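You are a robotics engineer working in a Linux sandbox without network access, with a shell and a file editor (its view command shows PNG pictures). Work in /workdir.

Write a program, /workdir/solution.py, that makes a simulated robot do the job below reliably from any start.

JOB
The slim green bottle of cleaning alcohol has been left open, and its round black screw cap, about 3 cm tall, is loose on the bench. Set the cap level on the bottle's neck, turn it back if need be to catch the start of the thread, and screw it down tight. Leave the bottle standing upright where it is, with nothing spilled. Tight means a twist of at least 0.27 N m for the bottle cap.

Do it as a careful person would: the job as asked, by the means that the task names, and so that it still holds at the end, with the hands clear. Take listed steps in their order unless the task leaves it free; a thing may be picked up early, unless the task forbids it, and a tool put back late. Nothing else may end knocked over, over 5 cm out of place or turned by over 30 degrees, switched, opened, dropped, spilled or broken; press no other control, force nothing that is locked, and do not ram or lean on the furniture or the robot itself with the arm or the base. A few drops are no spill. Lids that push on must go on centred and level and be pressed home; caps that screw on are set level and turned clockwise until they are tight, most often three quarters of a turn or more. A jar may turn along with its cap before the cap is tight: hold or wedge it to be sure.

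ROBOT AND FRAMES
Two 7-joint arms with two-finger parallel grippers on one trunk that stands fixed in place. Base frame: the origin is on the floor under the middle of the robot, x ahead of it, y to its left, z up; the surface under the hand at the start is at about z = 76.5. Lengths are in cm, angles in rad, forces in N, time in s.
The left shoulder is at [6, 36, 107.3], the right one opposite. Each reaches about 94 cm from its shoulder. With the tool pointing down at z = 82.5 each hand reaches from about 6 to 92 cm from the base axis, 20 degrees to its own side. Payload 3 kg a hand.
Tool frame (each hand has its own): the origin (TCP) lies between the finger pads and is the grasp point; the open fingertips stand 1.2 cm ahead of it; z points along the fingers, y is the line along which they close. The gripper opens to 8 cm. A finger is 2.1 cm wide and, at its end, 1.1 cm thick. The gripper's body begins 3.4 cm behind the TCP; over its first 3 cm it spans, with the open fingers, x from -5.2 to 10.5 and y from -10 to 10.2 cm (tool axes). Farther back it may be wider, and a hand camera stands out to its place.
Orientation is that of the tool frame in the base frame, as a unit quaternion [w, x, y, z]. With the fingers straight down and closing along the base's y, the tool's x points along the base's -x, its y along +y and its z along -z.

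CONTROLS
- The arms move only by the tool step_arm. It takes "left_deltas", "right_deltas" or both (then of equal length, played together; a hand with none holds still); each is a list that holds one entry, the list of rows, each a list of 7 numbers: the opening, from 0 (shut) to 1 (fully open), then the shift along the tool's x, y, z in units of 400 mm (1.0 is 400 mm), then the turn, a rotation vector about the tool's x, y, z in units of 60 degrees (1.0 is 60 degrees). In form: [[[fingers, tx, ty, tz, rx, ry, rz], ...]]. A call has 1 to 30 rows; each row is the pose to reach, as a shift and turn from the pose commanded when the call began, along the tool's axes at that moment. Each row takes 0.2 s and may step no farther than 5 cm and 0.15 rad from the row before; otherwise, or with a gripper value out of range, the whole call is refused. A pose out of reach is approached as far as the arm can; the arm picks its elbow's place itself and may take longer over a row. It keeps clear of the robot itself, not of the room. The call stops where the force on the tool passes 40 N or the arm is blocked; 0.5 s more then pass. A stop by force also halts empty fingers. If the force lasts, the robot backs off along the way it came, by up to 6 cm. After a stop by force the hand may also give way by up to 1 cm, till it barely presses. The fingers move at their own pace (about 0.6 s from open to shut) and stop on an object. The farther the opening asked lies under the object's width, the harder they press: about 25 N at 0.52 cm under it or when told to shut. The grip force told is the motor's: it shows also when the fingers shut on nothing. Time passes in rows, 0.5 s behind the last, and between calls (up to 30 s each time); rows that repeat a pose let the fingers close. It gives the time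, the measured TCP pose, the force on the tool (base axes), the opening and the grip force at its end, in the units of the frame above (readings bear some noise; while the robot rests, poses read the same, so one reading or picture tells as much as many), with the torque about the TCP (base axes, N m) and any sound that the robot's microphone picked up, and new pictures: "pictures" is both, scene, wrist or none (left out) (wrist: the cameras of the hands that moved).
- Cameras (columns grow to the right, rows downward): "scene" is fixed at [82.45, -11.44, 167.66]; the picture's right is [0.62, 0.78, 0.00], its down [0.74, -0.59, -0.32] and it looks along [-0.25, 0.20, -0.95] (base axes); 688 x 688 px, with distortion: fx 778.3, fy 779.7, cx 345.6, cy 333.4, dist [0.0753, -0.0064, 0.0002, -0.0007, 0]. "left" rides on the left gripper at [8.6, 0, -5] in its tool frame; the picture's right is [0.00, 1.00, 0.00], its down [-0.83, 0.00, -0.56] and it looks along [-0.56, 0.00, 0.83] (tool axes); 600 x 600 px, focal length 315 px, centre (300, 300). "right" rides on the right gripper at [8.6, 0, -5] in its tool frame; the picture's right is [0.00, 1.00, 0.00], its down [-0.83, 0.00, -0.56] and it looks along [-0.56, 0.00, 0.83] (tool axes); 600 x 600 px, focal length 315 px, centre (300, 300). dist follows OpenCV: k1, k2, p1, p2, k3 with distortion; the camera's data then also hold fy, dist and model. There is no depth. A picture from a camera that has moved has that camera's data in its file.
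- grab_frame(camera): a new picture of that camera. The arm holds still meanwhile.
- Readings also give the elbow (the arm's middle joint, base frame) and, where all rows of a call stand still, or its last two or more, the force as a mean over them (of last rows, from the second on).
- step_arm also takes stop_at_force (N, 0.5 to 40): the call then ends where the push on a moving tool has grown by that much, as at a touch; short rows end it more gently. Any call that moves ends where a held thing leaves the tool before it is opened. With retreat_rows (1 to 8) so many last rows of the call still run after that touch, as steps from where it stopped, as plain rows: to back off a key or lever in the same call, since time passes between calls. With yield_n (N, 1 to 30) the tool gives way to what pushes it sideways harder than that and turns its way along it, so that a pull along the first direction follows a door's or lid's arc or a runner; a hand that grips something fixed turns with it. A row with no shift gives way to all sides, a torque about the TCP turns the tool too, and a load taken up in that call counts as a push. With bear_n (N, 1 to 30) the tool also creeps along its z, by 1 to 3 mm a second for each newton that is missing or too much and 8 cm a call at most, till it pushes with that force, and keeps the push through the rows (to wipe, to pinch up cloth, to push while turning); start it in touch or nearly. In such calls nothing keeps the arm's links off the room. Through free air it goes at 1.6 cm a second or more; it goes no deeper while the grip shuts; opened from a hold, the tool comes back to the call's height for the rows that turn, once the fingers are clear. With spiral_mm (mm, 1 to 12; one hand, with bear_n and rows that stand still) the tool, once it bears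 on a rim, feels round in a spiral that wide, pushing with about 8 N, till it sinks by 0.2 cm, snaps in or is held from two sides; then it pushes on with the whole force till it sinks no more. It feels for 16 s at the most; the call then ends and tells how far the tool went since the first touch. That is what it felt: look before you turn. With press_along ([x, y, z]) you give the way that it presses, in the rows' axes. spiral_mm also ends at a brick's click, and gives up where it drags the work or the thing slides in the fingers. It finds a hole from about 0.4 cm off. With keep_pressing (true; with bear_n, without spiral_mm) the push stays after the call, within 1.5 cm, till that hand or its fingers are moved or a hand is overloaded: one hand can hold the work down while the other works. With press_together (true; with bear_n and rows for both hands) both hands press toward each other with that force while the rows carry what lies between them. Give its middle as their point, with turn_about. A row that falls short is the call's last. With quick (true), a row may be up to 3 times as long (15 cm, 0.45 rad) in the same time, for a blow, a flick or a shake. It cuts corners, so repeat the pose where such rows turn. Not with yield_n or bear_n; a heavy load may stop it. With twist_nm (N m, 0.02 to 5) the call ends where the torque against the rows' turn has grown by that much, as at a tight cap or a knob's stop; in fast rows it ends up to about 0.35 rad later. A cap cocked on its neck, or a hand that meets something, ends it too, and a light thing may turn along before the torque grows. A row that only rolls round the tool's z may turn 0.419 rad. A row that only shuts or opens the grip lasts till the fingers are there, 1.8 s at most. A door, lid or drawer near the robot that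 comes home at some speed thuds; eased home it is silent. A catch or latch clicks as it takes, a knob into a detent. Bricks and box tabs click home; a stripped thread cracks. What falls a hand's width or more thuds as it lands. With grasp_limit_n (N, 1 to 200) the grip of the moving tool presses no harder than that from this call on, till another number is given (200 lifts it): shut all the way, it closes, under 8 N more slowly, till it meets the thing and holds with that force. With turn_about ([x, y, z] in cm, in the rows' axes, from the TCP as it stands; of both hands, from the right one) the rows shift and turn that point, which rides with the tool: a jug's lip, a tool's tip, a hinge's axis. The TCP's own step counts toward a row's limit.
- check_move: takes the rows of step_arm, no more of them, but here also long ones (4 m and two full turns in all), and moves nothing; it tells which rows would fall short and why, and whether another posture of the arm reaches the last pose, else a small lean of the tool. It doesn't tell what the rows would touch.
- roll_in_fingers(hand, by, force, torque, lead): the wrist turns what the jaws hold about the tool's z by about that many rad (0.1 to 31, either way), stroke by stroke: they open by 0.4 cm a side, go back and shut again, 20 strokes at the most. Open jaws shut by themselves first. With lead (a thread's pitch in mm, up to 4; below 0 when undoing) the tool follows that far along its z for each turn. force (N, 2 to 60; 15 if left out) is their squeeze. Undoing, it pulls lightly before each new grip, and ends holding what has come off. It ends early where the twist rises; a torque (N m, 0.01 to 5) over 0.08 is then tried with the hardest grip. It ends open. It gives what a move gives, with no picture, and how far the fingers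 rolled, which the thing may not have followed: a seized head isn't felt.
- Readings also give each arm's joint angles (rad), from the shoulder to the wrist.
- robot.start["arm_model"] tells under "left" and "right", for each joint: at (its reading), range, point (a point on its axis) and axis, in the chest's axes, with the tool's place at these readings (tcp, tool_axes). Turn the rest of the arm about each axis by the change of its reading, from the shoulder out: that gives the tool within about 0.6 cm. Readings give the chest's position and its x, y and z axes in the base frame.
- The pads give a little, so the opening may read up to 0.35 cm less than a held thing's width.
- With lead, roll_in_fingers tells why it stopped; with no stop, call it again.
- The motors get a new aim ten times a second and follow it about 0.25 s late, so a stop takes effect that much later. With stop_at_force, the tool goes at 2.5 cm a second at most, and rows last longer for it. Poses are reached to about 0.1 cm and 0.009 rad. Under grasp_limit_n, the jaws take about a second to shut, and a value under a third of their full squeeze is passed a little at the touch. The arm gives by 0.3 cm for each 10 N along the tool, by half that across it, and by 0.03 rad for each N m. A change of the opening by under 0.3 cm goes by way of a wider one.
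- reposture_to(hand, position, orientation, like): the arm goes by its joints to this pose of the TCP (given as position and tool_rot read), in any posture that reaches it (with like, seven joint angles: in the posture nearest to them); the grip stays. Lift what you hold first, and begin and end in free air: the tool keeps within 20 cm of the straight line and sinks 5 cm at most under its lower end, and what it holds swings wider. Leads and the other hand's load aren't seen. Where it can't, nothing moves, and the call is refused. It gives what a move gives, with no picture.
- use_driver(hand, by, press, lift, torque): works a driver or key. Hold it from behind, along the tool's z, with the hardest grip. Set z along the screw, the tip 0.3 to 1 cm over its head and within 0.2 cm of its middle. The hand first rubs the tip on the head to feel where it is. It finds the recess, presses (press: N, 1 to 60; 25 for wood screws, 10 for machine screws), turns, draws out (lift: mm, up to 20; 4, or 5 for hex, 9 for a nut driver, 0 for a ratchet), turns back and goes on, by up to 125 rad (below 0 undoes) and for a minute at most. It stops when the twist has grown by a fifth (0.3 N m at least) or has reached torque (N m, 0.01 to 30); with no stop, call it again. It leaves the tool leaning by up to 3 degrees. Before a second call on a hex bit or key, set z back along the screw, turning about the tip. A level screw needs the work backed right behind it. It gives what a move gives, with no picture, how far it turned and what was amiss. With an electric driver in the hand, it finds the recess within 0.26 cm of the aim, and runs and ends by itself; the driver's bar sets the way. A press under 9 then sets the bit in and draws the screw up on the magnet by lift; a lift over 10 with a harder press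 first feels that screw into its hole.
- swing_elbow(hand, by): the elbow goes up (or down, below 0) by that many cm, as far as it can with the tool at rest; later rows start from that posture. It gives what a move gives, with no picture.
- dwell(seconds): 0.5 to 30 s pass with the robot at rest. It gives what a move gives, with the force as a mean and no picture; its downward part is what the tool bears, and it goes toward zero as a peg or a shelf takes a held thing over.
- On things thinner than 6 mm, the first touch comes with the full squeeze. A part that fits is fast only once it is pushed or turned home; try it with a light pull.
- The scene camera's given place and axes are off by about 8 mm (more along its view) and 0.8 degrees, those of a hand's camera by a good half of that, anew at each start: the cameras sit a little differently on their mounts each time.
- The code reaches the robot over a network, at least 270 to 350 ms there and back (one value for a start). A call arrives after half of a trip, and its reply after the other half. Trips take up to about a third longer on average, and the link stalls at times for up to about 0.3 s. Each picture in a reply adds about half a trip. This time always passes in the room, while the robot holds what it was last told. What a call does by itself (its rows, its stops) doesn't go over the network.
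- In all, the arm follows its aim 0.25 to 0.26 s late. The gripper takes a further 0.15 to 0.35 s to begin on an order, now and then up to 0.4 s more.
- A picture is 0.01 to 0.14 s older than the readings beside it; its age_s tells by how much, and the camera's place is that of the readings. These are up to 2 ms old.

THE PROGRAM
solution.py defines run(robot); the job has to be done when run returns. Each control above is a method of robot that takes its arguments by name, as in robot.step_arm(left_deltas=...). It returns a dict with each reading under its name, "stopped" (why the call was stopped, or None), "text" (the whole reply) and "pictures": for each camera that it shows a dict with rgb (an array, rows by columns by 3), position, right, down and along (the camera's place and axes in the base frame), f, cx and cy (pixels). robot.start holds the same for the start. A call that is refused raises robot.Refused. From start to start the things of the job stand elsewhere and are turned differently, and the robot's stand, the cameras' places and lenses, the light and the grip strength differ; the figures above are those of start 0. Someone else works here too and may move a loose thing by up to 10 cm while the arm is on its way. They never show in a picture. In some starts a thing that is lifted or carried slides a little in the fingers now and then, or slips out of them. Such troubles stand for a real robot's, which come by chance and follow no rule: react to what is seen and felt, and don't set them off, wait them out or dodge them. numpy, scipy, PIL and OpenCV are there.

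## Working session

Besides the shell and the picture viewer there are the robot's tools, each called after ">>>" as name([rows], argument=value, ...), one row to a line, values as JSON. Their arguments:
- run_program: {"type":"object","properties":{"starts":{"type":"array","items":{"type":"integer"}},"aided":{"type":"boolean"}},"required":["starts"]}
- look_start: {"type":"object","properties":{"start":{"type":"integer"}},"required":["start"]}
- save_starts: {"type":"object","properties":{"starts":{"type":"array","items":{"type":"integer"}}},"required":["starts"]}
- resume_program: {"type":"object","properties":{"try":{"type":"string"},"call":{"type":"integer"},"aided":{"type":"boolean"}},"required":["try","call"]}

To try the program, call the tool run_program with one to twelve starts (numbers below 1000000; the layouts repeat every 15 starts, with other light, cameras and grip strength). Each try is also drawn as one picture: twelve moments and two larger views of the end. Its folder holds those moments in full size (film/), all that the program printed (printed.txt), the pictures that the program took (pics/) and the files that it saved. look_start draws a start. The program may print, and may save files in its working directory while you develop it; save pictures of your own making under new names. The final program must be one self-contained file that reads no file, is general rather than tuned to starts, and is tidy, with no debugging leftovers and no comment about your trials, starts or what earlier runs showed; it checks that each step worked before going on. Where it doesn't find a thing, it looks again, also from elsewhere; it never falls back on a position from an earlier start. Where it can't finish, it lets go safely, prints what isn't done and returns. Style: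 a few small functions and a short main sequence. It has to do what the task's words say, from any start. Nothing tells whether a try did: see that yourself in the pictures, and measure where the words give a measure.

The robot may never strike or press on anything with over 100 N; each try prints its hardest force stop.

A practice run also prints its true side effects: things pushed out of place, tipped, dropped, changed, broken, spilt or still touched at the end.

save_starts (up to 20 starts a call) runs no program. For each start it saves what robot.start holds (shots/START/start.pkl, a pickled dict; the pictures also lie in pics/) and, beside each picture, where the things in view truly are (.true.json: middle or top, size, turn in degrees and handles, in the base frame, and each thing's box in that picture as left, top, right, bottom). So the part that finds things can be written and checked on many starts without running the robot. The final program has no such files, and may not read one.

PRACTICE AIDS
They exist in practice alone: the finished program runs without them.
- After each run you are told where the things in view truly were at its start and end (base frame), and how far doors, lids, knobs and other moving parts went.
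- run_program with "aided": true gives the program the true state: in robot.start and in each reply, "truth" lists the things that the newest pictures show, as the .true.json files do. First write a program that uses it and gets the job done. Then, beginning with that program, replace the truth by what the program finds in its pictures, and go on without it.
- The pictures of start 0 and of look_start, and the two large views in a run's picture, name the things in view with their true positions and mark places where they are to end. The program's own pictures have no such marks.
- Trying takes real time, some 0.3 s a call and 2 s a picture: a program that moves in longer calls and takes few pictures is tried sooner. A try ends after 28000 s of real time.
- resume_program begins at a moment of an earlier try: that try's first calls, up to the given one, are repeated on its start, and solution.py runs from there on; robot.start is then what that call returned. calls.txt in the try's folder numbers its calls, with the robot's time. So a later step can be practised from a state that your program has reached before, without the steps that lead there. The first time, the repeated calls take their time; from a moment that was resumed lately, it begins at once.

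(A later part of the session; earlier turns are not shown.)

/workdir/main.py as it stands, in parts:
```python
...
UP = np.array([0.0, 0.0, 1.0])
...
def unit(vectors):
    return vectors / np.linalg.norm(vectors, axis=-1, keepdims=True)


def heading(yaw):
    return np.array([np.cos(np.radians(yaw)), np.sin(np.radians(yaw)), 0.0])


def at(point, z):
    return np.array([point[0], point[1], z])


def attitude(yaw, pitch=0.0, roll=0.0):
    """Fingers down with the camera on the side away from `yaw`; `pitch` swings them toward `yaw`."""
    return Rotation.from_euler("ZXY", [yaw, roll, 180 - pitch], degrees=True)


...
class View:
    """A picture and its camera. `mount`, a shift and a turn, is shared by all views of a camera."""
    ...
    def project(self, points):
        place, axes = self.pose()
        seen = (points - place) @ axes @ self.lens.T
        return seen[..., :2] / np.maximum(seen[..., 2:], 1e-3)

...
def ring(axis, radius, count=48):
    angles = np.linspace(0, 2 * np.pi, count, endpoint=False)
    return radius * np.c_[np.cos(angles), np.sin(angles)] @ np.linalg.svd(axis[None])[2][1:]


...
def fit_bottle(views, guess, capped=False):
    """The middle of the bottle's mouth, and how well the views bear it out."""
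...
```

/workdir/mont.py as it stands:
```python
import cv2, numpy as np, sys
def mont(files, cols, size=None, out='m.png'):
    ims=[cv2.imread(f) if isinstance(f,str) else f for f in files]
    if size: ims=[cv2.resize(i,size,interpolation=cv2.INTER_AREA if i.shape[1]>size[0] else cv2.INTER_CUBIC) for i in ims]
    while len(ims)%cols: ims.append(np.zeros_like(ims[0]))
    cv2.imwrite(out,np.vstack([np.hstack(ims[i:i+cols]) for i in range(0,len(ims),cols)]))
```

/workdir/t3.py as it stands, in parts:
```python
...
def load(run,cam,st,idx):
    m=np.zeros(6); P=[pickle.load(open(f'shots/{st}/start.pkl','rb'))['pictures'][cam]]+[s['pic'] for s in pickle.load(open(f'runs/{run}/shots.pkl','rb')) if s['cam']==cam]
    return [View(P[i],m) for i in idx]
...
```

View /workdir/start0/pics/000_scene.png

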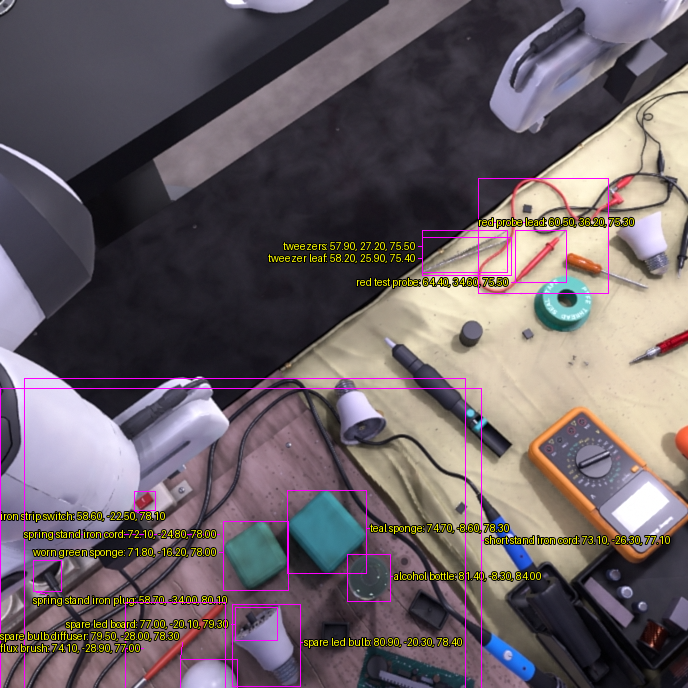

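```bash
cd /workdir && python -c "
from mont import mont
import glob
f=sorted(glob.glob('runs/020_start8/pics/*_right.png'))+sorted(glob.glob('runs/020_start8/pics/*_left.png'))
print(f)
mont(f,4,(400,400),'v/a.png')" && cat runs/020_start8/pics/005_right.json && cat runs/020_start8/log.txt | head -40; cat runs/016_start8/solution.py | tail -60
```

```text
['runs/020_start8/pics/000_right.png', 'runs/020_start8/pics/005_right.png', 'runs/020_start8/pics/007_right.png', 'runs/020_start8/pics/010_right.png', 'runs/020_start8/pics/012_right.png', 'runs/020_start8/pics/018_right.png', 'runs/020_start8/pics/000_left.png', 'runs/020_start8/pics/020_left.png', 'runs/020_start8/pics/023_left.png', 'runs/020_start8/pics/025_left.png', 'runs/020_start8/pics/028_left.png']
{"position": [59.18, -4.44, 106.07], "right": [0.5003, 0.8658, -0.0038], "down": [0.716, -0.4112, 0.5642], "along": [0.4869, -0.285, -0.8257], "f": 314.8, "cx": 300.0, "cy": 300.0, "age_s": 0.03}0.0 l [ 50.2   21.44 114.12] [0. 0. 0.] w8.02 g0.1 F[-0.7 -0.2 -0.6] T[0.01 0.01 0.  ] J[ 0.1 -0.3  0.2  2.2  0.   1.2  0.3]  
0.0 r [ 49.84 -12.69 114.86] [0. 0. 0.] w7.99 g0.1 F[ 0.8 -0.3  0.1] T[ 0.03 -0.04 -0.01] J[ 0.4 -0.2  0.1  2.1  0.   1.2  0.5]  
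1.0 l [ 50.2   21.45 114.12] [0. 0. 0.] w8.02 g0.0 F[ 0.09 -0.06 -0.15] T[0. 0. 0.] J[ 0.1 -0.3  0.2  2.2  0.   1.2  0.3]  
4.4 l [ 55.91  36.   105.3 ] [-90.   0.  -0.] w8.02 g0.1 F[ 0.6 -0.1 -0.1] T[-0.01  0.    0.  ] J[ 0.2 -0.1 -0.2  2.3 -0.   1.  -1.6]  
6.8 r [ 66.6   -8.88 101.09] [-30.  -0.  -0.] w7.99 g0.1 F[-0.4 -0.3  1.8] T[ 0.01 -0.03  0.03] J[ 0.4  0.4  0.1  1.7 -0.   1.1  1. ]  
9.8 r [ 54.75 -18.31 100.8 ] [20. 19.  0.] w7.99 g0.2 F[ 0.3  0.1 -0.1] T[-0.03  0.01  0.01] J[ 0.3 -0.1  0.1  2.5  0.   0.4 -0. ]  
12.9 r [ 70.88 -18.15 101.  ] [80. -0.  0.] w7.99 g0.0 F[0.5 0.2 0.7] T[0.02 0.   0.03] J[ 0.2  0.4  0.   1.6 -0.   1.1 -1.1]  
16.4 r [ 71.51 -12.41 101.05] [ 35. -15.  -0.] w7.99 g0.0 F[-0.5  0.   0.2] T[0.01 0.   0.03] J[ 0.4  0.7 -0.1  1.1 -0.   1.5 -0.3]  
22.4 r [ 75.16 -12.22 100.83] [59. 10. -0.] w7.99 g0.1 F[ 0.6 -0.1 -0.5] T[ 0.01 -0.01  0.01] J[ 0.3  0.6  0.1  1.5  0.1  1.  -0.8]  
24.6 r [ 73.47 -14.9   99.06] [55. 45.  0.] w7.99 g0.0 F[-0.1 -1.4  0.1] T[0.   0.02 0.01] J[-0.1  0.4  0.5  1.9  1.   0.4 -1.6]  
30.2 r [ 73.31 -14.7   89.15] [55. 45.  0.] w7.99 g0.0 F[ 0.   0.2 -1.1] T[-0.02  0.03 -0.03] J[-0.2  0.6  0.5  1.9  1.1  0.2 -1.8]  
34.5 l [ 60.16  19.73 101.01] [-16.   0.   0.] w8.02 g0.0 F[ 0.3 -0.9 -1. ] T[0.   0.   0.01] J[ 0.3  0.1  0.   2.1 -0.   0.9  0. ]  
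38.3 l [ 66.76  24.34 101.08] [-97.   0.   0.] w8.02 g0.0 F[ 0.   0.9 -0.3] T[ 0.03 -0.01  0.02] J[ 0.1  0.3  0.1  1.9 -0.   1.  -1.5]  
41.4 l [ 63.19  16.06 100.88] [-147.  -30.   -0.] w8.02 g0.0 F[ 0.7 -0.8 -0.1] T[-0.01  0.02 -0.02] J[ 0.3  0.1  0.1  2.1 -0.7  0.7 -1.6]  
43.9 l [ 63.84  18.36 100.95] [-187.  -25.    0.] w8.02 g0.0 F[ 0.8 -0.3  0.8] T[-0.02 -0.01  0.  ] J[ 0.1  0.1  0.2  2.3 -0.3  0.4 -2.7]      def move(s,h,p,R=None,op=None,step=3.,turn=.12,**kw):
        R=R or s.pose(h)[1]; op=s.open[h] if op is None else op
        while True:
            rows=s.rows(h,p,R,op,step,turn)
            rep=s.step(h,rows[:30],**kw)
            if len(rows)<=30 or rep['stopped']: break
        q,Q=s.pose(h); bad=np.linalg.norm(q-p)>.5 or rep['stopped'] or np.linalg.norm(rep[h+'_contact_force'])>3
        if bad or not s.quiet: print(h[0],np.round(p,1),np.round(rep[h+'_joint angles'],1),*(('BAD',np.round(q-p,1),rep[h+'_contact_force'],(rep['stopped'] or '')[:80],[l[60:] for l in rep['text'].split('\n') if 'out of reach' in l]) if bad else ()))
        if bad and np.linalg.norm(q-p)>1.5: s.save(); raise SystemError('bad')
        return rep
def nudge(b,h,ds,op=None,**kw):
    R=b.pose(h)[1]; op=b.open[h] if op is None else op
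    return b.step(h,[[op,*(R.inv().apply(d)/40),0,0,0] for d in ds],**kw)
def tr(b,tag,cam='right'):
    b.look(cam,tag); c=b.truth('bottle cap'); o=b.truth('alcohol bottle')
    print('   ',tag,'t',b.last['t'],'cap',c and (c['centre'],c['yaw'],c['tilt']),'bot',o and (o['centre'],o['yaw'],o['tilt']))
def run(robot):
    b=B2(robot)
    bot=np.array(b.truth('alcohol bottle')['centre'])
    b.move('right',[52,-42,106],frame(0,0))
    b.move('left',[60,20,100],frame(0,0)); b.look('left','survey')
    cap=np.array(b.truth('bottle cap')['centre']); a=azi('left',cap)+10
    for az in (-60,-120):
        b.move('left',at(cap-6*hd(az),97),frame(az,0)); b.look('left','survey')
    for az,z in ((a+40,95),(a,95)):
        b.move('left',at(cap,z),frame(az,35,True)); b.look('left','survey')
    b.move('left',[52,42,104])
    ar=azi('right',bot)
    for az,t,d,z in ((ar-40,0,8,100),(ar-25,20,8,100),(ar-25,45,8,100),(ar-25,45,8,89),(ar-25,45,8,100),(ar-25,10,8,100),(ar+40,0,8,100),(ar+35,45,10,100),(ar+35,45,10,89),(ar+35,45,16,89)):
        b.move('right',at(bot-d*hd(az),z),frame(az,t)); b.look('right','neck')
    b.move('left',at(cap,95)); b.quiet=True
    b.move('left',at(cap,82),frame(a,35,True),op=.6); b.look('left','cap')
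    cap=np.array(b.truth('bottle cap')['centre'])
    b.move('left',at(cap,77.3),frame(a,35,True),step=1,stop_at_force=5); b.look('left','cap')
    b.grip('left',0); b.look('left','held'); off=b.pose('left')[0]-cap
    b.move('left',at(cap,96))
    a0=a; a=azi('left',bot)+8; u=hd(a)*(off@hd(a0))
    b.move('left',at(bot,97),frame(a,35,True))
    b.move('left',at(bot+u,94.4),frame(a,35,True)); b.look('left','hover'); tr(b,'hover')
    rim=93+off[2]
    for k in range(30):
        aim=bot+u+.045*np.sqrt(k)*hd(137.5*k); p=b.pose('left')[0]
        rep=nudge(b,'left',[at(p,rim+.5)-p,at(aim,rim+.3)-p,at(aim,rim+.3)-p]+[at(aim,rim-.35)-p]*3)
        print(k,b.pose('left')[0]-at(bot+u,rim),rep['left_mean force'])
        if rep['left_mean force'][2]<1.5: break
    for k in range(8):
        rep=nudge(b,'left',[[0,0,-.25]]*3); print(k,b.pose('left')[0]-at(bot+u,rim),rep['left_mean force'])
        if rep['left_mean force'][2]>2.5: break
    tr(b,'on')
    b.grip('left',.6); b.quiet=False
    p,R=b.pose('left')
    b.move('left',p+[0,0,6],R); tr(b,'clear')
    b.move('right',b.pose('right')[0]+[0,0,11])
    b.move('right',[55,-42,106],frame(30,0))
    aH=(azi('left',bot)+ar)/2+8
    b.move('left',at(bot-10*hd(aH),100),frame(aH,50,True))
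    b.move('left',at(bot-10*hd(aH),97),frame(aH,90,True)); b.look('left','H')
    b.move('left',at(bot-6*hd(aH),86.2),frame(aH,90,True),op=.72); b.look('left','H')
    b.move('left',at(bot,86.2),frame(aH,90,True),step=1); tr(b,'H','left')
    b.save()
```

View /workdir/v/a.png

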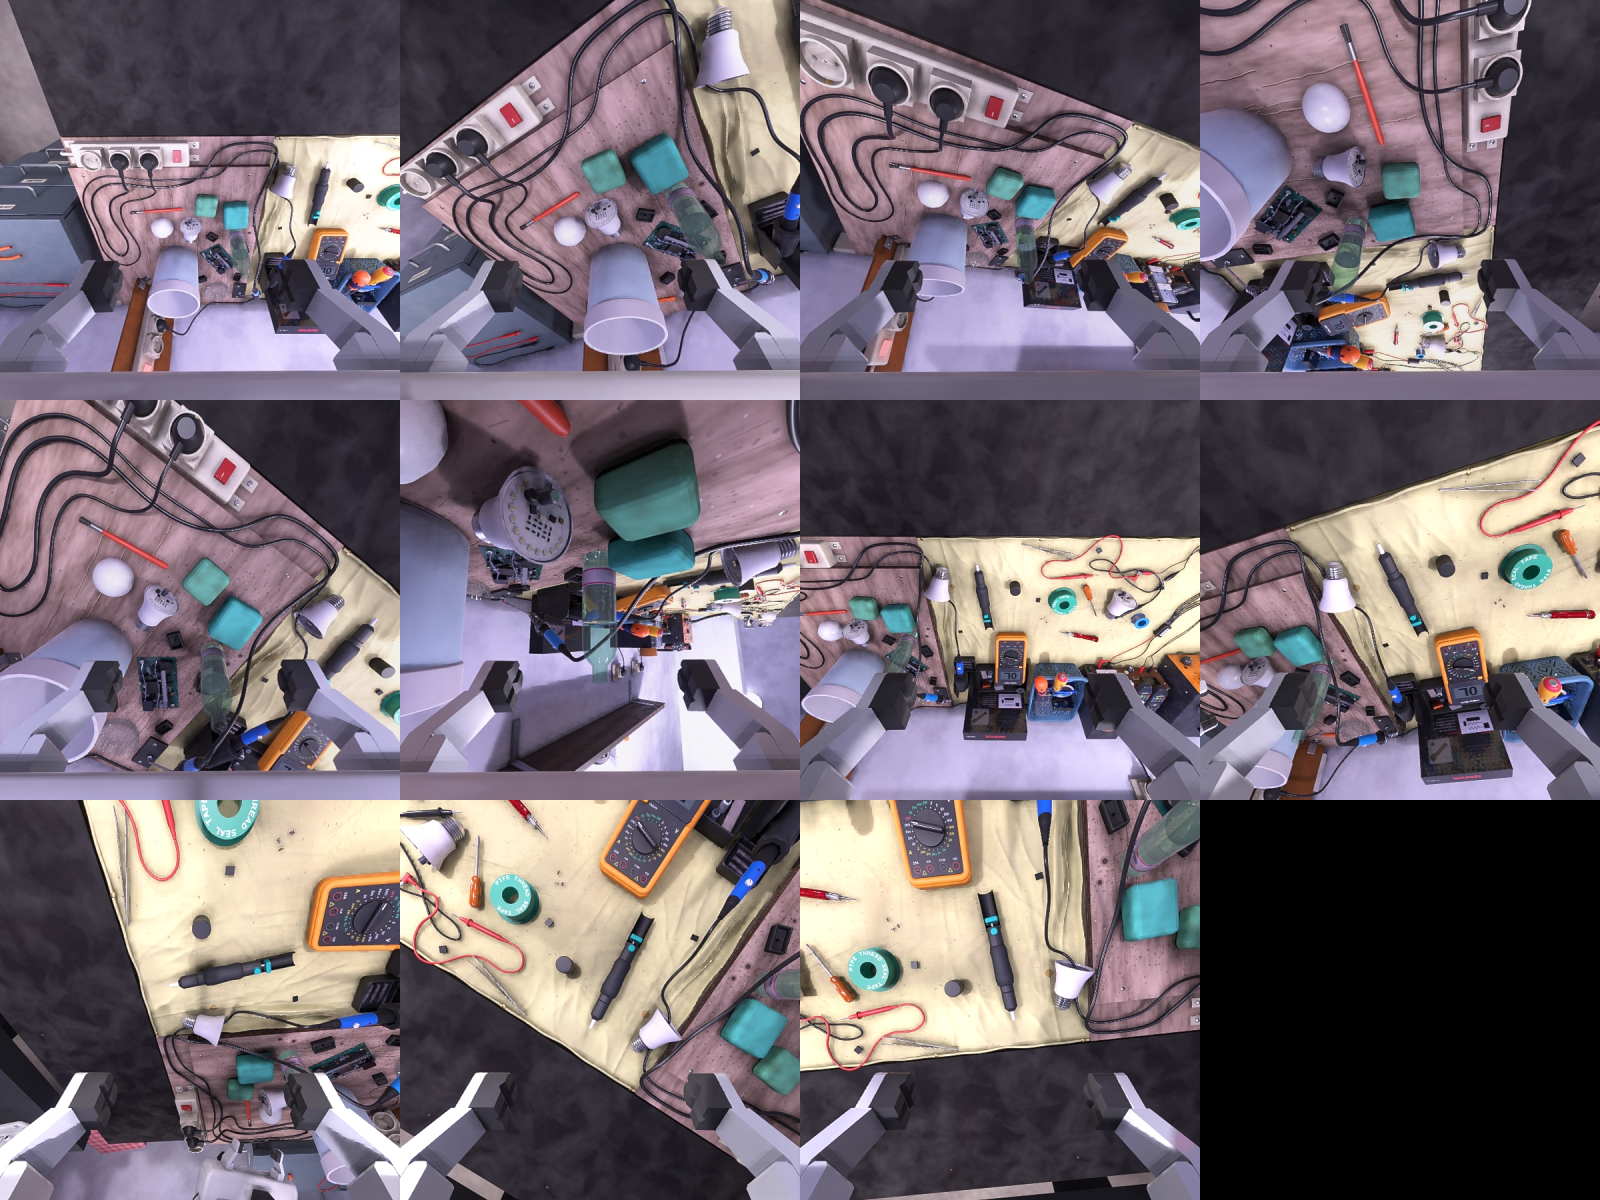

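```bash
cd /workdir && cat runs/020_start4/printed.txt && python -c "
from mont import mont
import glob
f=sorted(glob.glob('runs/020_start4/pics/*.png'))
f=[x for x in f if 'scene' not in x]
print(f)
mont(f[-4:],2,(750,750),'v/a.png')"
```

```text
calibrate [-0.11  0.05  0.68] [ 0.33  0.35 -0.09]
fit_bottle [ 71.23 -12.67  91.61] 1.49
fit_bottle [ 71.21 -12.71  90.22] 1.18
fit_bottle [ 71.23 -12.67  91.59] 1.59
calibrate [-0.03  0.35 -0.36] [0.63 0.04 0.25]
fit_cap [56.84 14.95 76.25] [-0.   -0.01  1.  ] 2.11
fit_cap [60.82 26.98 76.11] [0.18 0.17 0.97] 1.34
fit_cap [83.5  20.15 77.8 ] [-0.12 -0.03  0.99] 0.87
fit_cap [68.74  8.12 75.38] [0.91 0.24 0.34] 1.68
is_open False
fit_bottle [ 71.37 -12.52  91.63] 1.45
fit_held_cap [ 71.46 -12.5   93.5 ] -1.69
taps: calls 39 final offset [-0.09  0.14  0.  ]
Trouble: the cap does not slide onto the neck.
Not done: the cap is not screwed on tight.
grips [('l', 30)] []
['runs/020_start4/pics/000_left.png', 'runs/020_start4/pics/000_right.png', 'runs/020_start4/pics/005_right.png', 'runs/020_start4/pics/007_right.png', 'runs/020_start4/pics/010_right.png', 'runs/020_start4/pics/012_right.png', 'runs/020_start4/pics/018_right.png', 'runs/020_start4/pics/020_left.png', 'runs/020_start4/pics/023_left.png', 'runs/020_start4/pics/025_left.png', 'runs/020_start4/pics/028_left.png', 'runs/020_start4/pics/032_left.png', 'runs/020_start4/pics/040_left.png', 'runs/020_start4/pics/041_right.png', 'runs/020_start4/pics/044_right.png']
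```

View /workdir/v/a.png

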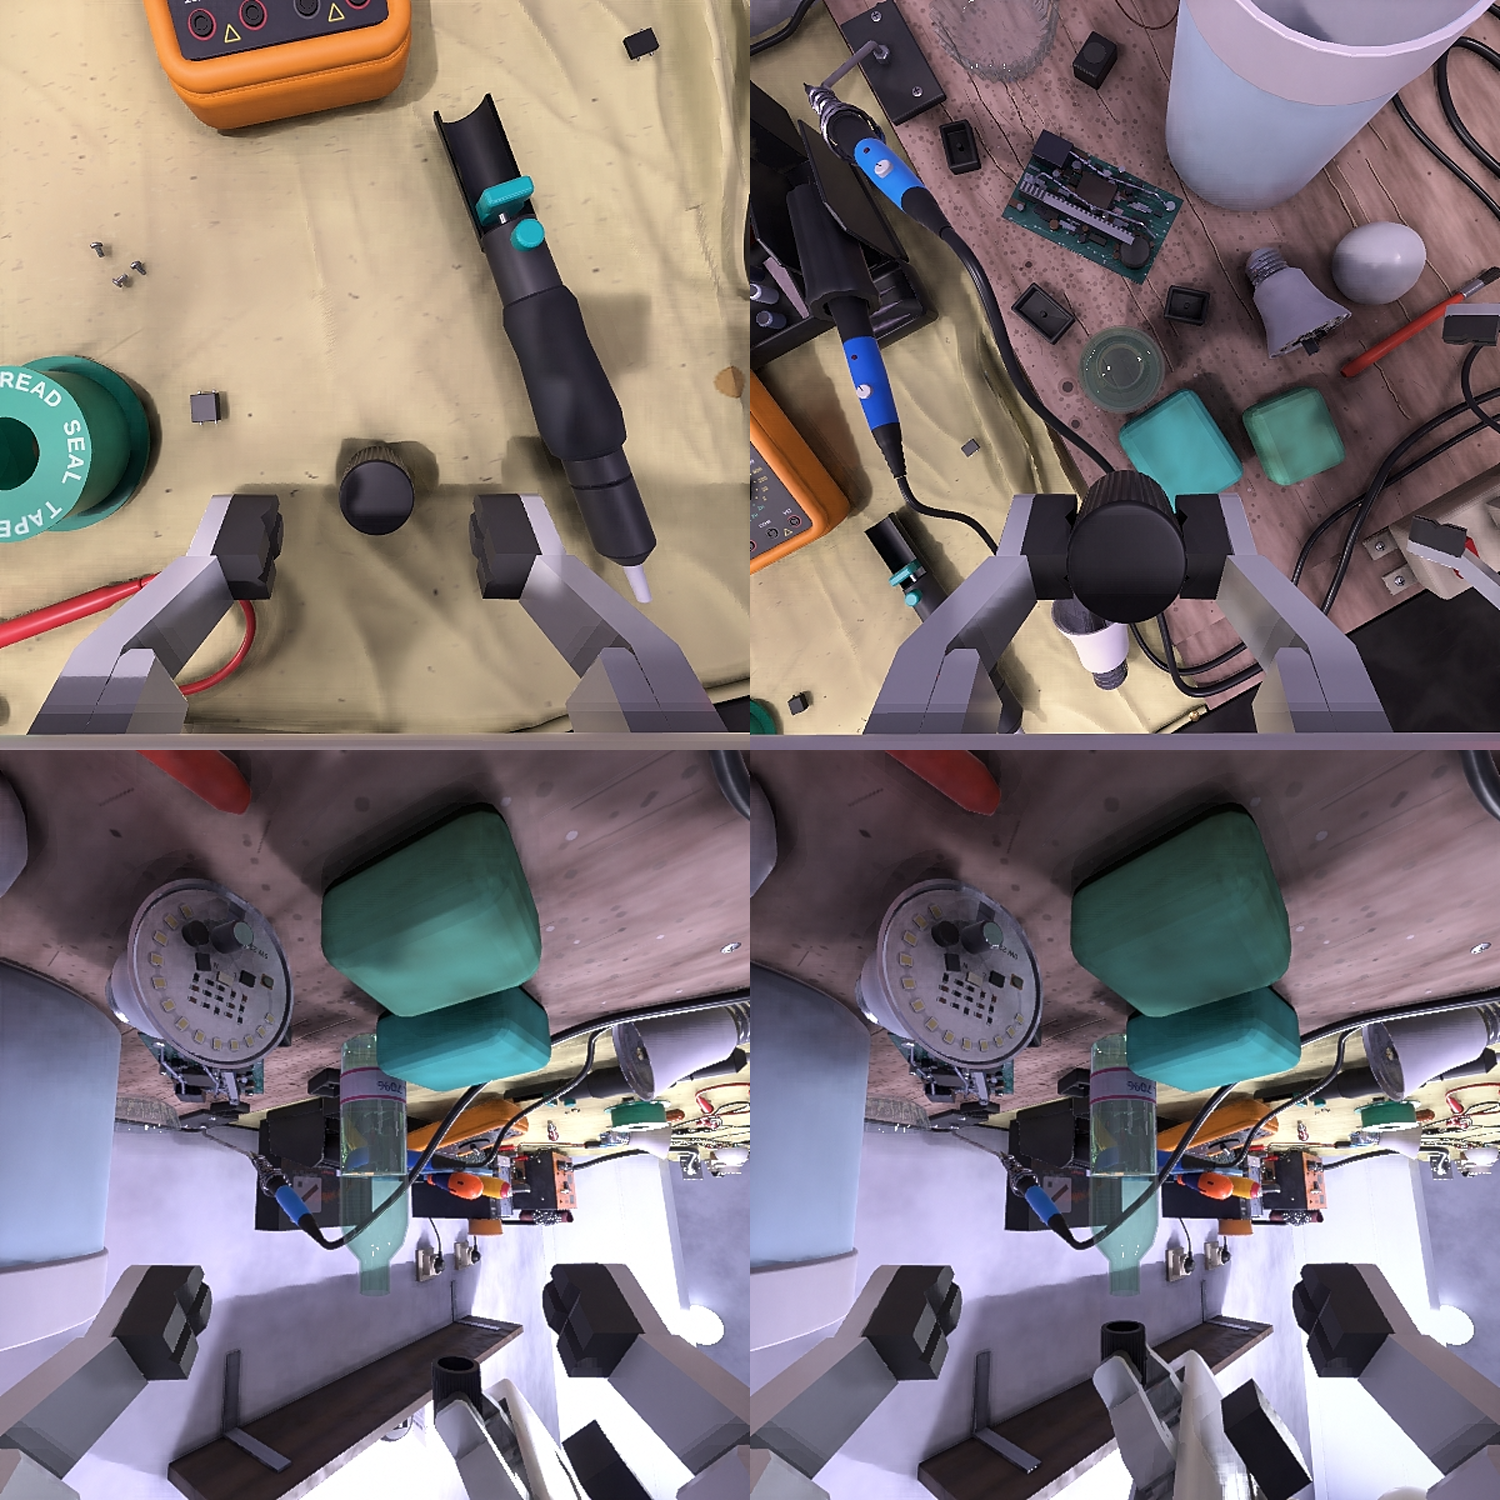

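```bash
cd /workdir && cat > off.py <<'EOF'
import json, glob, cv2, numpy as np, importlib, sys
import main as M
from main import *
from mont import mont
np.set_printoptions(precision=3,suppress=True,linewidth=170)
def pic(f):
    f=f.replace('.png','')
    d=json.load(open(f+'.json')); d['rgb']=cv2.imread(f+'.png')[...,::-1].copy(); return d
def view(f,m):
    p=pic(f); v=View(p,m); v.bgr=p['rgb'][...,::-1].copy(); v.file=f; return v
def mnt(*x): return np.r_[x[:3],np.radians(x[3:])]
def zoom(v,centre,half=60,S=6,img=None,curves=()):
    c=np.round(v.project(np.array(centre,float))).astype(int)
    im=v.bgr if img is None else img
    A=np.array([[S,0,S*(half-c[0])],[0,S,S*(half-c[1])]],float)
    z=cv2.warpAffine(im,A,(2*half*S,2*half*S),flags=cv2.INTER_CUBIC)
    for pts,col in curves:
        q=v.project(pts)@A[:,:2].T+A[:,2]
        for p in q: cv2.circle(z,tuple(np.round(p).astype(int)),1,col,-1)
    return z
def gmap(v): return cv2.cvtColor(np.clip(128+400*v.maps['green'],0,255).astype(np.uint8),cv2.COLOR_GRAY2BGR)
EOF
python - <<'EOF'
from off import *
L=mnt(-0.05,0.35,0.12,.66,.10,.05); R=mnt(-0.13,0.05,0.76,.28,.26,.14)
d='runs/020_start4/pics/'
for L,R in ((mnt(-0.03,0.35,-0.36,.63,.04,.25),mnt(-.11,.05,.68,.33,.35,-.09)),(L,R)):
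    l=view(d+'040_left',L); r=view(d+'041_right',R)
    m,q=fit_bottle([l,r],np.array([71.23,-12.67,91.59])); print(m,q)
t=np.array([71.3,-12.7,91.5])
cv=lambda m,col:[(m+ring(UP,.84),col),(m-4.5*UP+ring(UP,2.0),col)]
mont([zoom(l,t,50,7),zoom(l,t,50,7,curves=cv(t,(0,0,255))+cv(m,(0,255,255))),zoom(l,t,50,7,gmap(l)),zoom(l,t,50,7,gmap(l),curves=cv(t,(0,0,255))+cv(m,(0,255,255)))],2,None,'v/a.png')
EOF
```

```text
[ 71.376 -12.515  91.629] 1.4455323219299316
[ 71.433 -12.578  91.602] 1.5342273712158203
```

View /workdir/v/a.png

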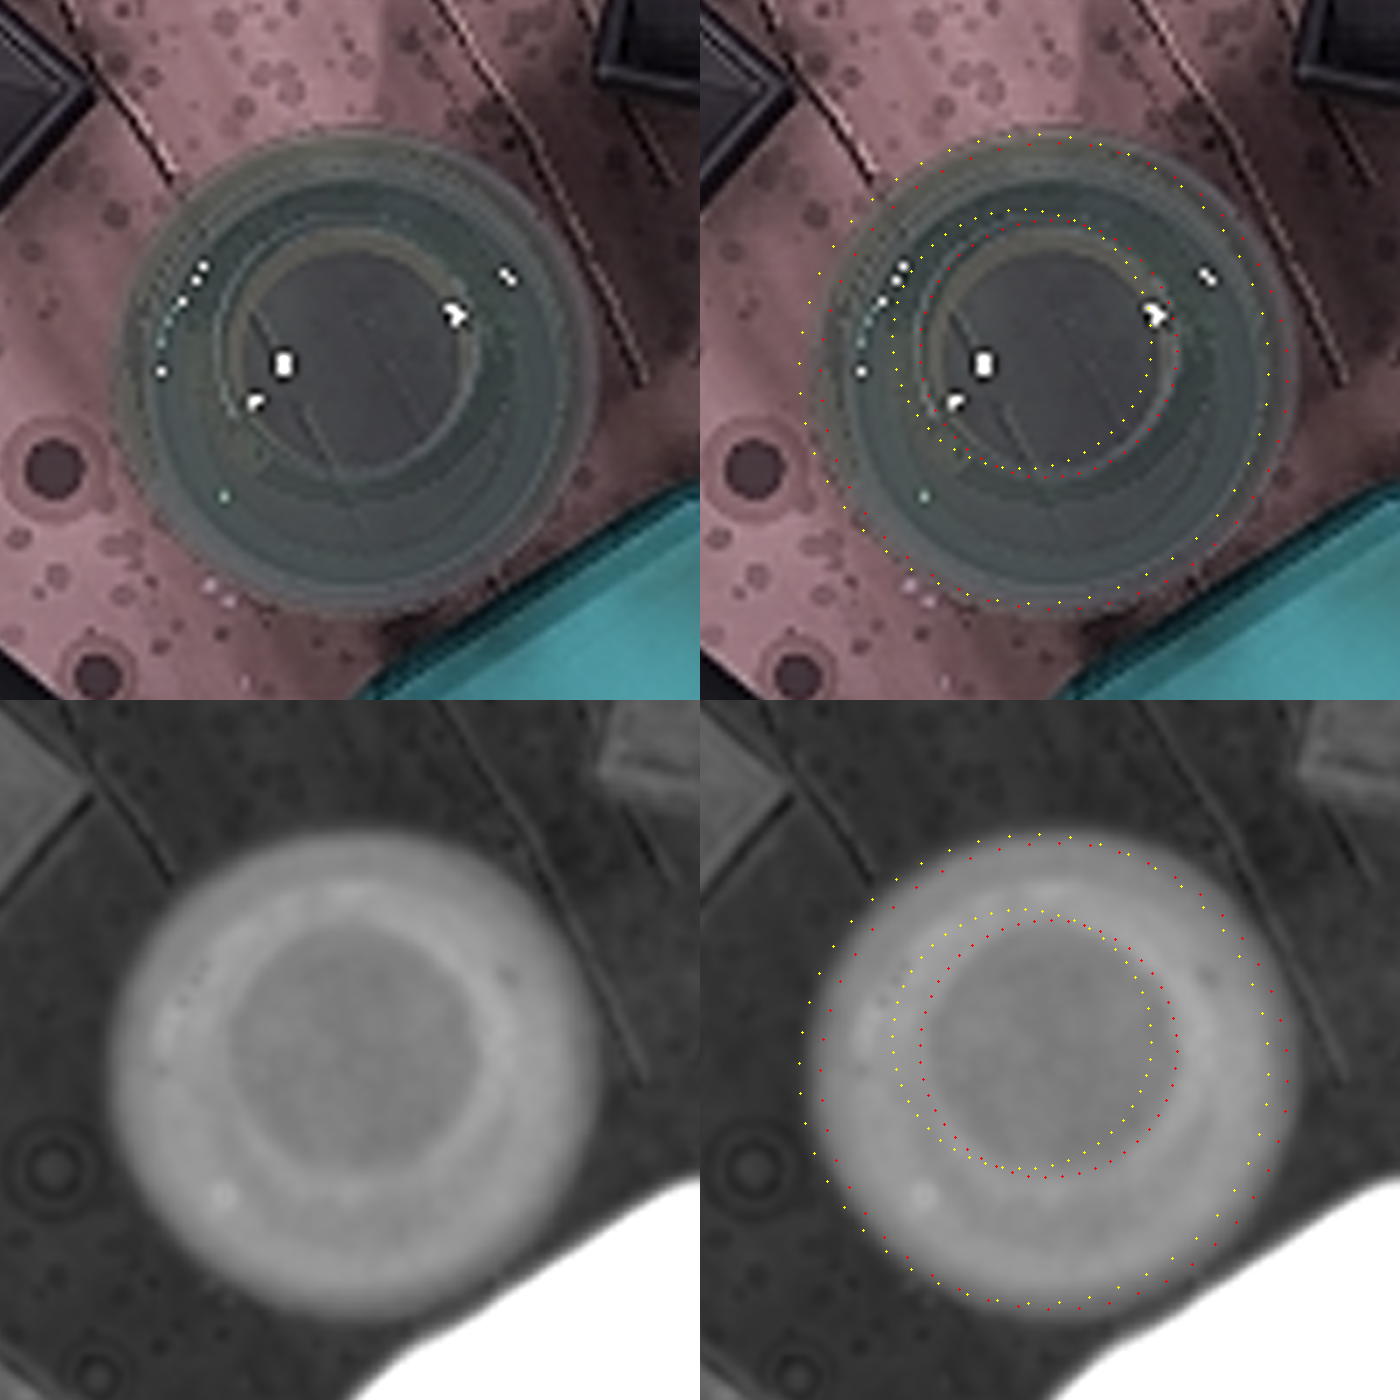

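```bash
cd /workdir && cat > cov.py <<'EOF'
from off import *
def fake(p,R,m):
    ax=R.apply([[0,1,0],[-.83,0,-.56],[-.56,0,.83]]); ax=unit(ax)
    v=View.__new__(View); v.mount=m; v.place=p+R.apply([8.6,0,-5]); v.axes=ax.T; v.lens=np.array([[315,0,300],[0,315,300],[0,0,1.]]); return v
def cov(poses,spot):
    m=np.zeros(6); V=[fake(p,R,m) for p,R in poses]
    rng=np.random.default_rng(0); P=np.c_[rng.uniform(52,92,600),rng.uniform(-35,35,600)+spot[1],np.full(600,76.5)]
    vis=np.array([((v.project(P)>10)&(v.project(P)<[590,385])).all(1) for v in V])
    ok=vis[-1]&(vis.sum(0)>=3); P=P[ok]; vis=vis[:,ok]
    f=lambda Q:np.array([v.project(Q) for v in V])*vis[...,None]
    f0=f(P); Jm=[];Jp=[]
    for i in range(6):
        m[i]=1e-4; Jm.append((f(P)-f0)/1e-4); m[i]=0
    for i in range(3): Jp.append((f(P+1e-4*np.eye(3)[i])-f0)/1e-4)
    Jm=np.array(Jm).transpose(2,1,3,0).reshape(len(P),-1,6); Jp=np.array(Jp).transpose(2,1,3,0).reshape(len(P),-1,3)
    Pr=np.eye(Jm.shape[1])-Jp@np.linalg.pinv(Jp); Jr=Pr@Jm; H=np.einsum('nij,nik->jk',Jr,Jr)
    C=np.linalg.inv(H); s=np.sqrt(np.diag(C))*np.sqrt(len(P)/100)
    # sensitivity to pose errors of each view: 0.02 cm, 0.03 deg
    out=[]
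    for t in range(40):
        W=[fake(p+rng.normal(0,.02,3),R*Rotation.from_rotvec(rng.normal(0,.03,3),degrees=True),m) for p,R in poses]
        e=(np.array([v.project(P) for v in W])*vis[...,None]-f0).transpose(1,0,2).reshape(len(P),-1)
        out.append(C@np.einsum('nij,ni->j',Jr,e))
    o=np.std(out,0)
    return len(P),np.r_[s[:3],np.degrees(s[3:])].round(2),np.r_[o[:3],np.degrees(o[3:])].round(2)
def aimed(spot,L):
    out=[]
    for yaw,pitch in L:
        R=attitude(yaw,pitch); s,c=R.apply([[-0.56, 0, 0.83], [8.6, 0, -5]]); out.append((at(spot+s*22/s[2]*-1*-1-c,101),R))
    return out
def plain(spot,L): return [(at(spot-d*heading(y),z),attitude(y,p)) for y,p,d,z in L]
if __name__=='__main__':
    s=np.array([66,18,0.]); y=-16
    print('old L',cov(aimed(s,[(y,0),(y-80,0),(y-130,-30),(y-170,-25)]),s))
    for L in ([(y,0,8,110),(y,10,4,97),(y-80,0,4,97),(y-130,-35,4,97),(y-170,-35,4,104)],
              [(y,0,8,110),(y,0,2,97),(y-80,0,2,97),(y-170,-35,4,97),(y-170,-35,4,107)],
              [(y,0,0,100),(y-80,0,0,100),(y-170,0,0,100),(y-170,-35,0,100)],
              [(y,0,0,108),(y-60,0,0,97),(y-120,0,0,108),(y-170,-35,0,97),(y-170,-35,0,108)],
              [(y,0,0,108),(y,0,0,96),(y-80,0,0,96),(y-80,0,0,108),(y-170,-35,0,96),(y-170,-35,0,108)],
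              [(y,0,5,110),(y,0,5,97),(y-80,0,5,97),(y-80,0,5,110),(y-170,-35,5,110),(y-170,-35,5,97)],
              ): print(L,'\n   ',cov(plain(s,L),s))
    s=np.array([72,-12,0.]); y=20
    print('old R',cov(aimed(s,[(y-50,0),(y,18),(y+60,0),(y+15,-15)]),s))
    for L in ([(y-50,0,5,110),(y-50,0,5,99),(y+60,0,5,99),(y+60,0,5,110),(y,-15,5,110),(y,-15,5,99)],
              [(y-50,0,5,110),(y-50,0,5,99),(y+60,0,5,99),(y+60,0,5,110),(y,0,5,110),(y,0,5,99)],
              [(y-50,0,0,110),(y-50,0,0,99),(y+60,0,0,99),(y+60,0,0,110),(y,0,0,110),(y,0,0,99)],
              ): print(L,'\n   ',cov(plain(s,L),s))
EOF
python cov.py
```

```text
old L (365, array([0.05, 0.05, 0.69, 0.07, 0.08, 0.18]), array([0.07, 0.04, 1.54, 0.05, 0.15, 0.36]))
[(-16, 0, 8, 110), (-16, 10, 4, 97), (-96, 0, 4, 97), (-146, -35, 4, 97), (-186, -35, 4, 104)] 
    (379, array([0.03, 0.06, 0.05, 0.06, 0.04, 0.08]), array([0.05, 0.04, 0.07, 0.05, 0.07, 0.15]))
[(-16, 0, 8, 110), (-16, 0, 2, 97), (-96, 0, 2, 97), (-186, -35, 4, 97), (-186, -35, 4, 107)] 
    (352, array([0.03, 0.04, 0.04, 0.05, 0.04, 0.09]), array([0.04, 0.06, 0.09, 0.07, 0.06, 0.14]))
[(-16, 0, 0, 100), (-96, 0, 0, 100), (-186, 0, 0, 100), (-186, -35, 0, 100)] 
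    (264, array([   0.03, 2615.72, 5406.25,    0.09,    0.05,    0.05]), array([   0.02, 3079.87, 6365.56,    0.07,    0.04,    0.09]))
[(-16, 0, 0, 108), (-76, 0, 0, 97), (-136, 0, 0, 108), (-186, -35, 0, 97), (-186, -35, 0, 108)] 
    (434, array([0.03, 0.04, 0.04, 0.05, 0.04, 0.05]), array([0.04, 0.05, 0.08, 0.07, 0.06, 0.1 ]))
[(-16, 0, 0, 108), (-16, 0, 0, 96), (-96, 0, 0, 96), (-96, 0, 0, 108), (-186, -35, 0, 96), (-186, -35, 0, 108)] 
    (434, array([0.02, 0.03, 0.04, 0.04, 0.04, 0.06]), array([0.03, 0.05, 0.06, 0.07, 0.04, 0.09]))
[(-16, 0, 5, 110), (-16, 0, 5, 97), (-96, 0, 5, 97), (-96, 0, 5, 110), (-186, -35, 5, 110), (-186, -35, 5, 97)] 
    (315, array([0.03, 0.04, 0.04, 0.04, 0.04, 0.07]), array([0.03, 0.07, 0.06, 0.08, 0.05, 0.09]))
old R (339, array([0.06, 0.07, 0.17, 0.09, 0.11, 0.15]), array([0.09, 0.07, 0.28, 0.06, 0.19, 0.23]))
[(-30, 0, 5, 110), (-30, 0, 5, 99), (80, 0, 5, 99), (80, 0, 5, 110), (20, -15, 5, 110), (20, -15, 5, 99)] 
    (323, array([0.03, 0.04, 0.04, 0.05, 0.06, 0.07]), array([0.06, 0.08, 0.07, 0.09, 0.11, 0.18]))
[(-30, 0, 5, 110), (-30, 0, 5, 99), (80, 0, 5, 99), (80, 0, 5, 110), (20, 0, 5, 110), (20, 0, 5, 99)] 
    (393, array([  430.22, 32280.77, 47844.4 ,     0.11,  1013.73,  1502.49]), array([  358.58, 28487.74, 42222.73,     0.03,   844.9 ,  1252.19]))
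[(-30, 0, 0, 110), (-30, 0, 0, 99), (80, 0, 0, 99), (80, 0, 0, 110), (20, 0, 0, 110), (20, 0, 0, 99)] 
    (377, array([  297.75, 30518.49, 45232.46,     0.1 ,  1109.48,  1644.4 ]), array([  235.49, 24839.87, 36816.07,     0.05,   877.43,  1300.4 ]))
```

```bash
cd /workdir && python - <<'EOF'
import pickle
s=pickle.load(open('shots/0/start.pkl','rb'))
for j in s['arm_model']['left']['joints'] if 'joints' in s['arm_model']['left'] else s['arm_model']['left']: print(j)
print(s.keys())
for r in ('016_start8','019_start8'):
    S=pickle.load(open(f'runs/{r}/shots.pkl','rb')); print(r,[(i,x['cam'],x.get('tag')) for i,x in enumerate(S)], S[0].keys())
EOF
tail -25 runs/019_start8/solution.py; cat runs/019_start8/printed.txt
```

```text
at
range
point
axis
slides
tcp
tool_axes
dict_keys(['stopped', 'text', 't', 'left_position', 'left_tool_rot', 'left_contact_force', 'left_torque', 'left_width', 'left_gripper_force', 'left_joint angles', 'left_elbow', 'right_position', 'right_tool_rot', 'right_contact_force', 'right_torque', 'right_width', 'right_gripper_force', 'right_joint angles', 'right_elbow', 'chest position', 'chest axes', 'pictures', 'arm_model'])
016_start8 [(0, 'left', 'survey'), (1, 'left', 'survey'), (2, 'left', 'survey'), (3, 'left', 'survey'), (4, 'left', 'survey'), (5, 'right', 'neck'), (6, 'right', 'neck'), (7, 'right', 'neck'), (8, 'right', 'neck'), (9, 'right', 'neck'), (10, 'right', 'neck'), (11, 'right', 'neck'), (12, 'right', 'neck'), (13, 'right', 'neck'), (14, 'right', 'neck'), (15, 'left', 'cap'), (16, 'left', 'cap'), (17, 'left', 'held'), (18, 'left', 'hover'), (19, 'right', 'hover'), (20, 'right', 'on'), (21, 'right', 'clear'), (22, 'left', 'H'), (23, 'left', 'H'), (24, 'left', 'H')] dict_keys(['tag', 'cam', 'pic', 'state', 'truth'])
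019_start8 [(0, 'left', 'up'), (1, 'scene', ''), (2, 'left', 'open'), (3, 'left', 'v'), (4, 'left', 'v'), (5, 'left', 'v'), (6, 'left', 'v'), (7, 'left', 'v')] dict_keys(['tag', 'cam', 'pic', 'state', 'truth'])
        while True:
            rows=s.rows(h,p,R,op,step,turn)
            rep=s.step(h,rows[:30],**kw)
            if len(rows)<=30 or rep['stopped']: break
        q,Q=s.pose(h); bad=np.linalg.norm(q-p)>.5 or rep['stopped'] or np.linalg.norm(rep[h+'_contact_force'])>3
        if bad or not s.quiet: print(h[0],np.round(p,1),np.round(rep[h+'_joint angles'],1),*(('BAD',np.round(q-p,1),rep[h+'_contact_force'],(rep['stopped'] or '')[:80],[l[60:] for l in rep['text'].split('\n') if 'out of reach' in l]) if bad else ()))
        if bad and np.linalg.norm(q-p)>1.5: s.save(); raise SystemError('bad')
        return rep
def nudge(b,h,ds,op=None,**kw):
    R=b.pose(h)[1]; op=b.open[h] if op is None else op
    return b.step(h,[[op,*(R.inv().apply(d)/40),0,0,0] for d in ds],**kw)
def tr(b,tag,cam='right'):
    b.look(cam,tag); c=b.truth('bottle cap'); o=b.truth('alcohol bottle')
    print('   ',tag,'t',b.last['t'],'cap',c and (c['centre'],c['yaw'],c['tilt']),'bot',o and (o['centre'],o['yaw'],o['tilt']))
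def run(robot):
    b=B2(robot); b.open['left']=0
    print(b.pose('left')[0],b.last['left_width'])
    rep=b.move('left',[67,25,96]); print(rep['text']); tr(b,'up','left')
    b.look('scene')
    b.step('left',[[1,0,0,0,0,0,0]]*3); tr(b,'open','left')
    cap=np.array(b.truth('bottle cap')['centre']); print(b.truth('bottle cap'))
    b.move('left',at(cap,87),frame(0,35,True)); tr(b,'v','left')
    for az in (-120,-60,0,60):
        b.move('left',at(cap-2*hd(az),86),frame(az,0)); tr(b,'v','left')
    b.save()
[67.09 24.87 77.22] 2.41
l [67 25 96] [ 0.2  0.3 -0.1  2.1 -2.   0.  -1.1] BAD [0.  0.1 0.1] [0.3, -1.0, -0.2] stopped in row 7 (left hand): the held thing left the tool; the commanded pose i []
t: 36.6
left_position: [67.04, 25.07, 96.07]
left_tool_rot: [0.002, 0.924, -0.003, 0.383]
left_contact_force: [0.3, -1.0, -0.2]
left_torque: [0.0, -0.04, 0.04]
left_width: 0.0
left_gripper_force: 19.7
left_joint angles: [0.15, 0.284, -0.093, 2.08, -2.025, 0.021, -1.059]
left_elbow: [22.62, 34.57, 135.31]
right_position: [70.24, -16.46, 89.04]
right_tool_rot: [0.347, -0.388, 0.839, 0.161]
right_contact_force: [-0.4, -0.1, 0.2]
right_torque: [-0.03, 0.05, 0.01]
right_width: 7.99
right_gripper_force: 0.1
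right_joint angles: [-0.243, 0.806, 0.361, 1.595, -2.192, -0.424, 1.408]
right_elbow: [33.95, -40.0, 123.61]
left joints allow a turn about the tool's z of: [3.491, -3.316]
chest position: [-0.01, 0.01, 107.3]
chest axes: [[1.0, 0.0, 0.0], [0.0, 1.0, 0.0], [0.0, 0.0, 1.0]]
heard: thud
stopped in row 7 (left hand): the held thing left the tool; the commanded pose is now the measured one
    up t 36.6 cap ([64.6, 25.1, 76.3], -93.0, 90) bot ([81.8, -2.7, 84.0], -164.0, 0)
    open t 39.6 cap ([64.6, 25.1, 76.3], -93.0, 90) bot ([81.8, -2.7, 84.0], -164.0, 0)
{'name': 'bottle cap', 'centre': [64.6, 25.1, 76.3], 'size': [2.5, 2.5, 3.0], 'yaw': -93.0, 'tilt': 90, 'foot_top_z': [74.9, 77.6]}
l [64.6 25.1 87. ] [ 0.2  0.4 -0.1  2.1 -1.9 -0.  -1.1]
    v t 41.7 cap ([64.6, 25.1, 76.3], -93.0, 90) bot ([81.8, -2.7, 84.0], -164.0, 0)
l [65.6 26.8 86. ] [-0.2  0.5  0.3  2.  -0.2  0.7 -1.8]
    v t 45.1 cap ([64.6, 25.1, 76.3], -93.0, 90) bot ([81.8, -2.7, 84.0], -164.0, 0)
l [63.6 26.8 86. ] [ 0.   0.4  0.1  2.1 -0.1  0.6 -0.8]
    v t 48.1 cap ([64.6, 25.1, 76.3], -93.0, 90) bot ([81.8, -2.7, 84.0], -164.0, 0)
l [62.6 25.1 86. ] [ 0.2  0.4 -0.   2.1  0.   0.6  0.2]
    v t 51.2 cap ([64.6, 25.1, 76.3], -93.0, 90) bot ([81.8, -2.7, 84.0], -164.0, 0)
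l [63.6 23.4 86. ] [ 0.4  0.4 -0.2  2.1  0.1  0.7  1.2]
    v t 54.4 cap ([64.6, 25.1, 76.3], -93.0, 90) bot ([81.8, -2.7, 84.0], -164.0, 0)
```

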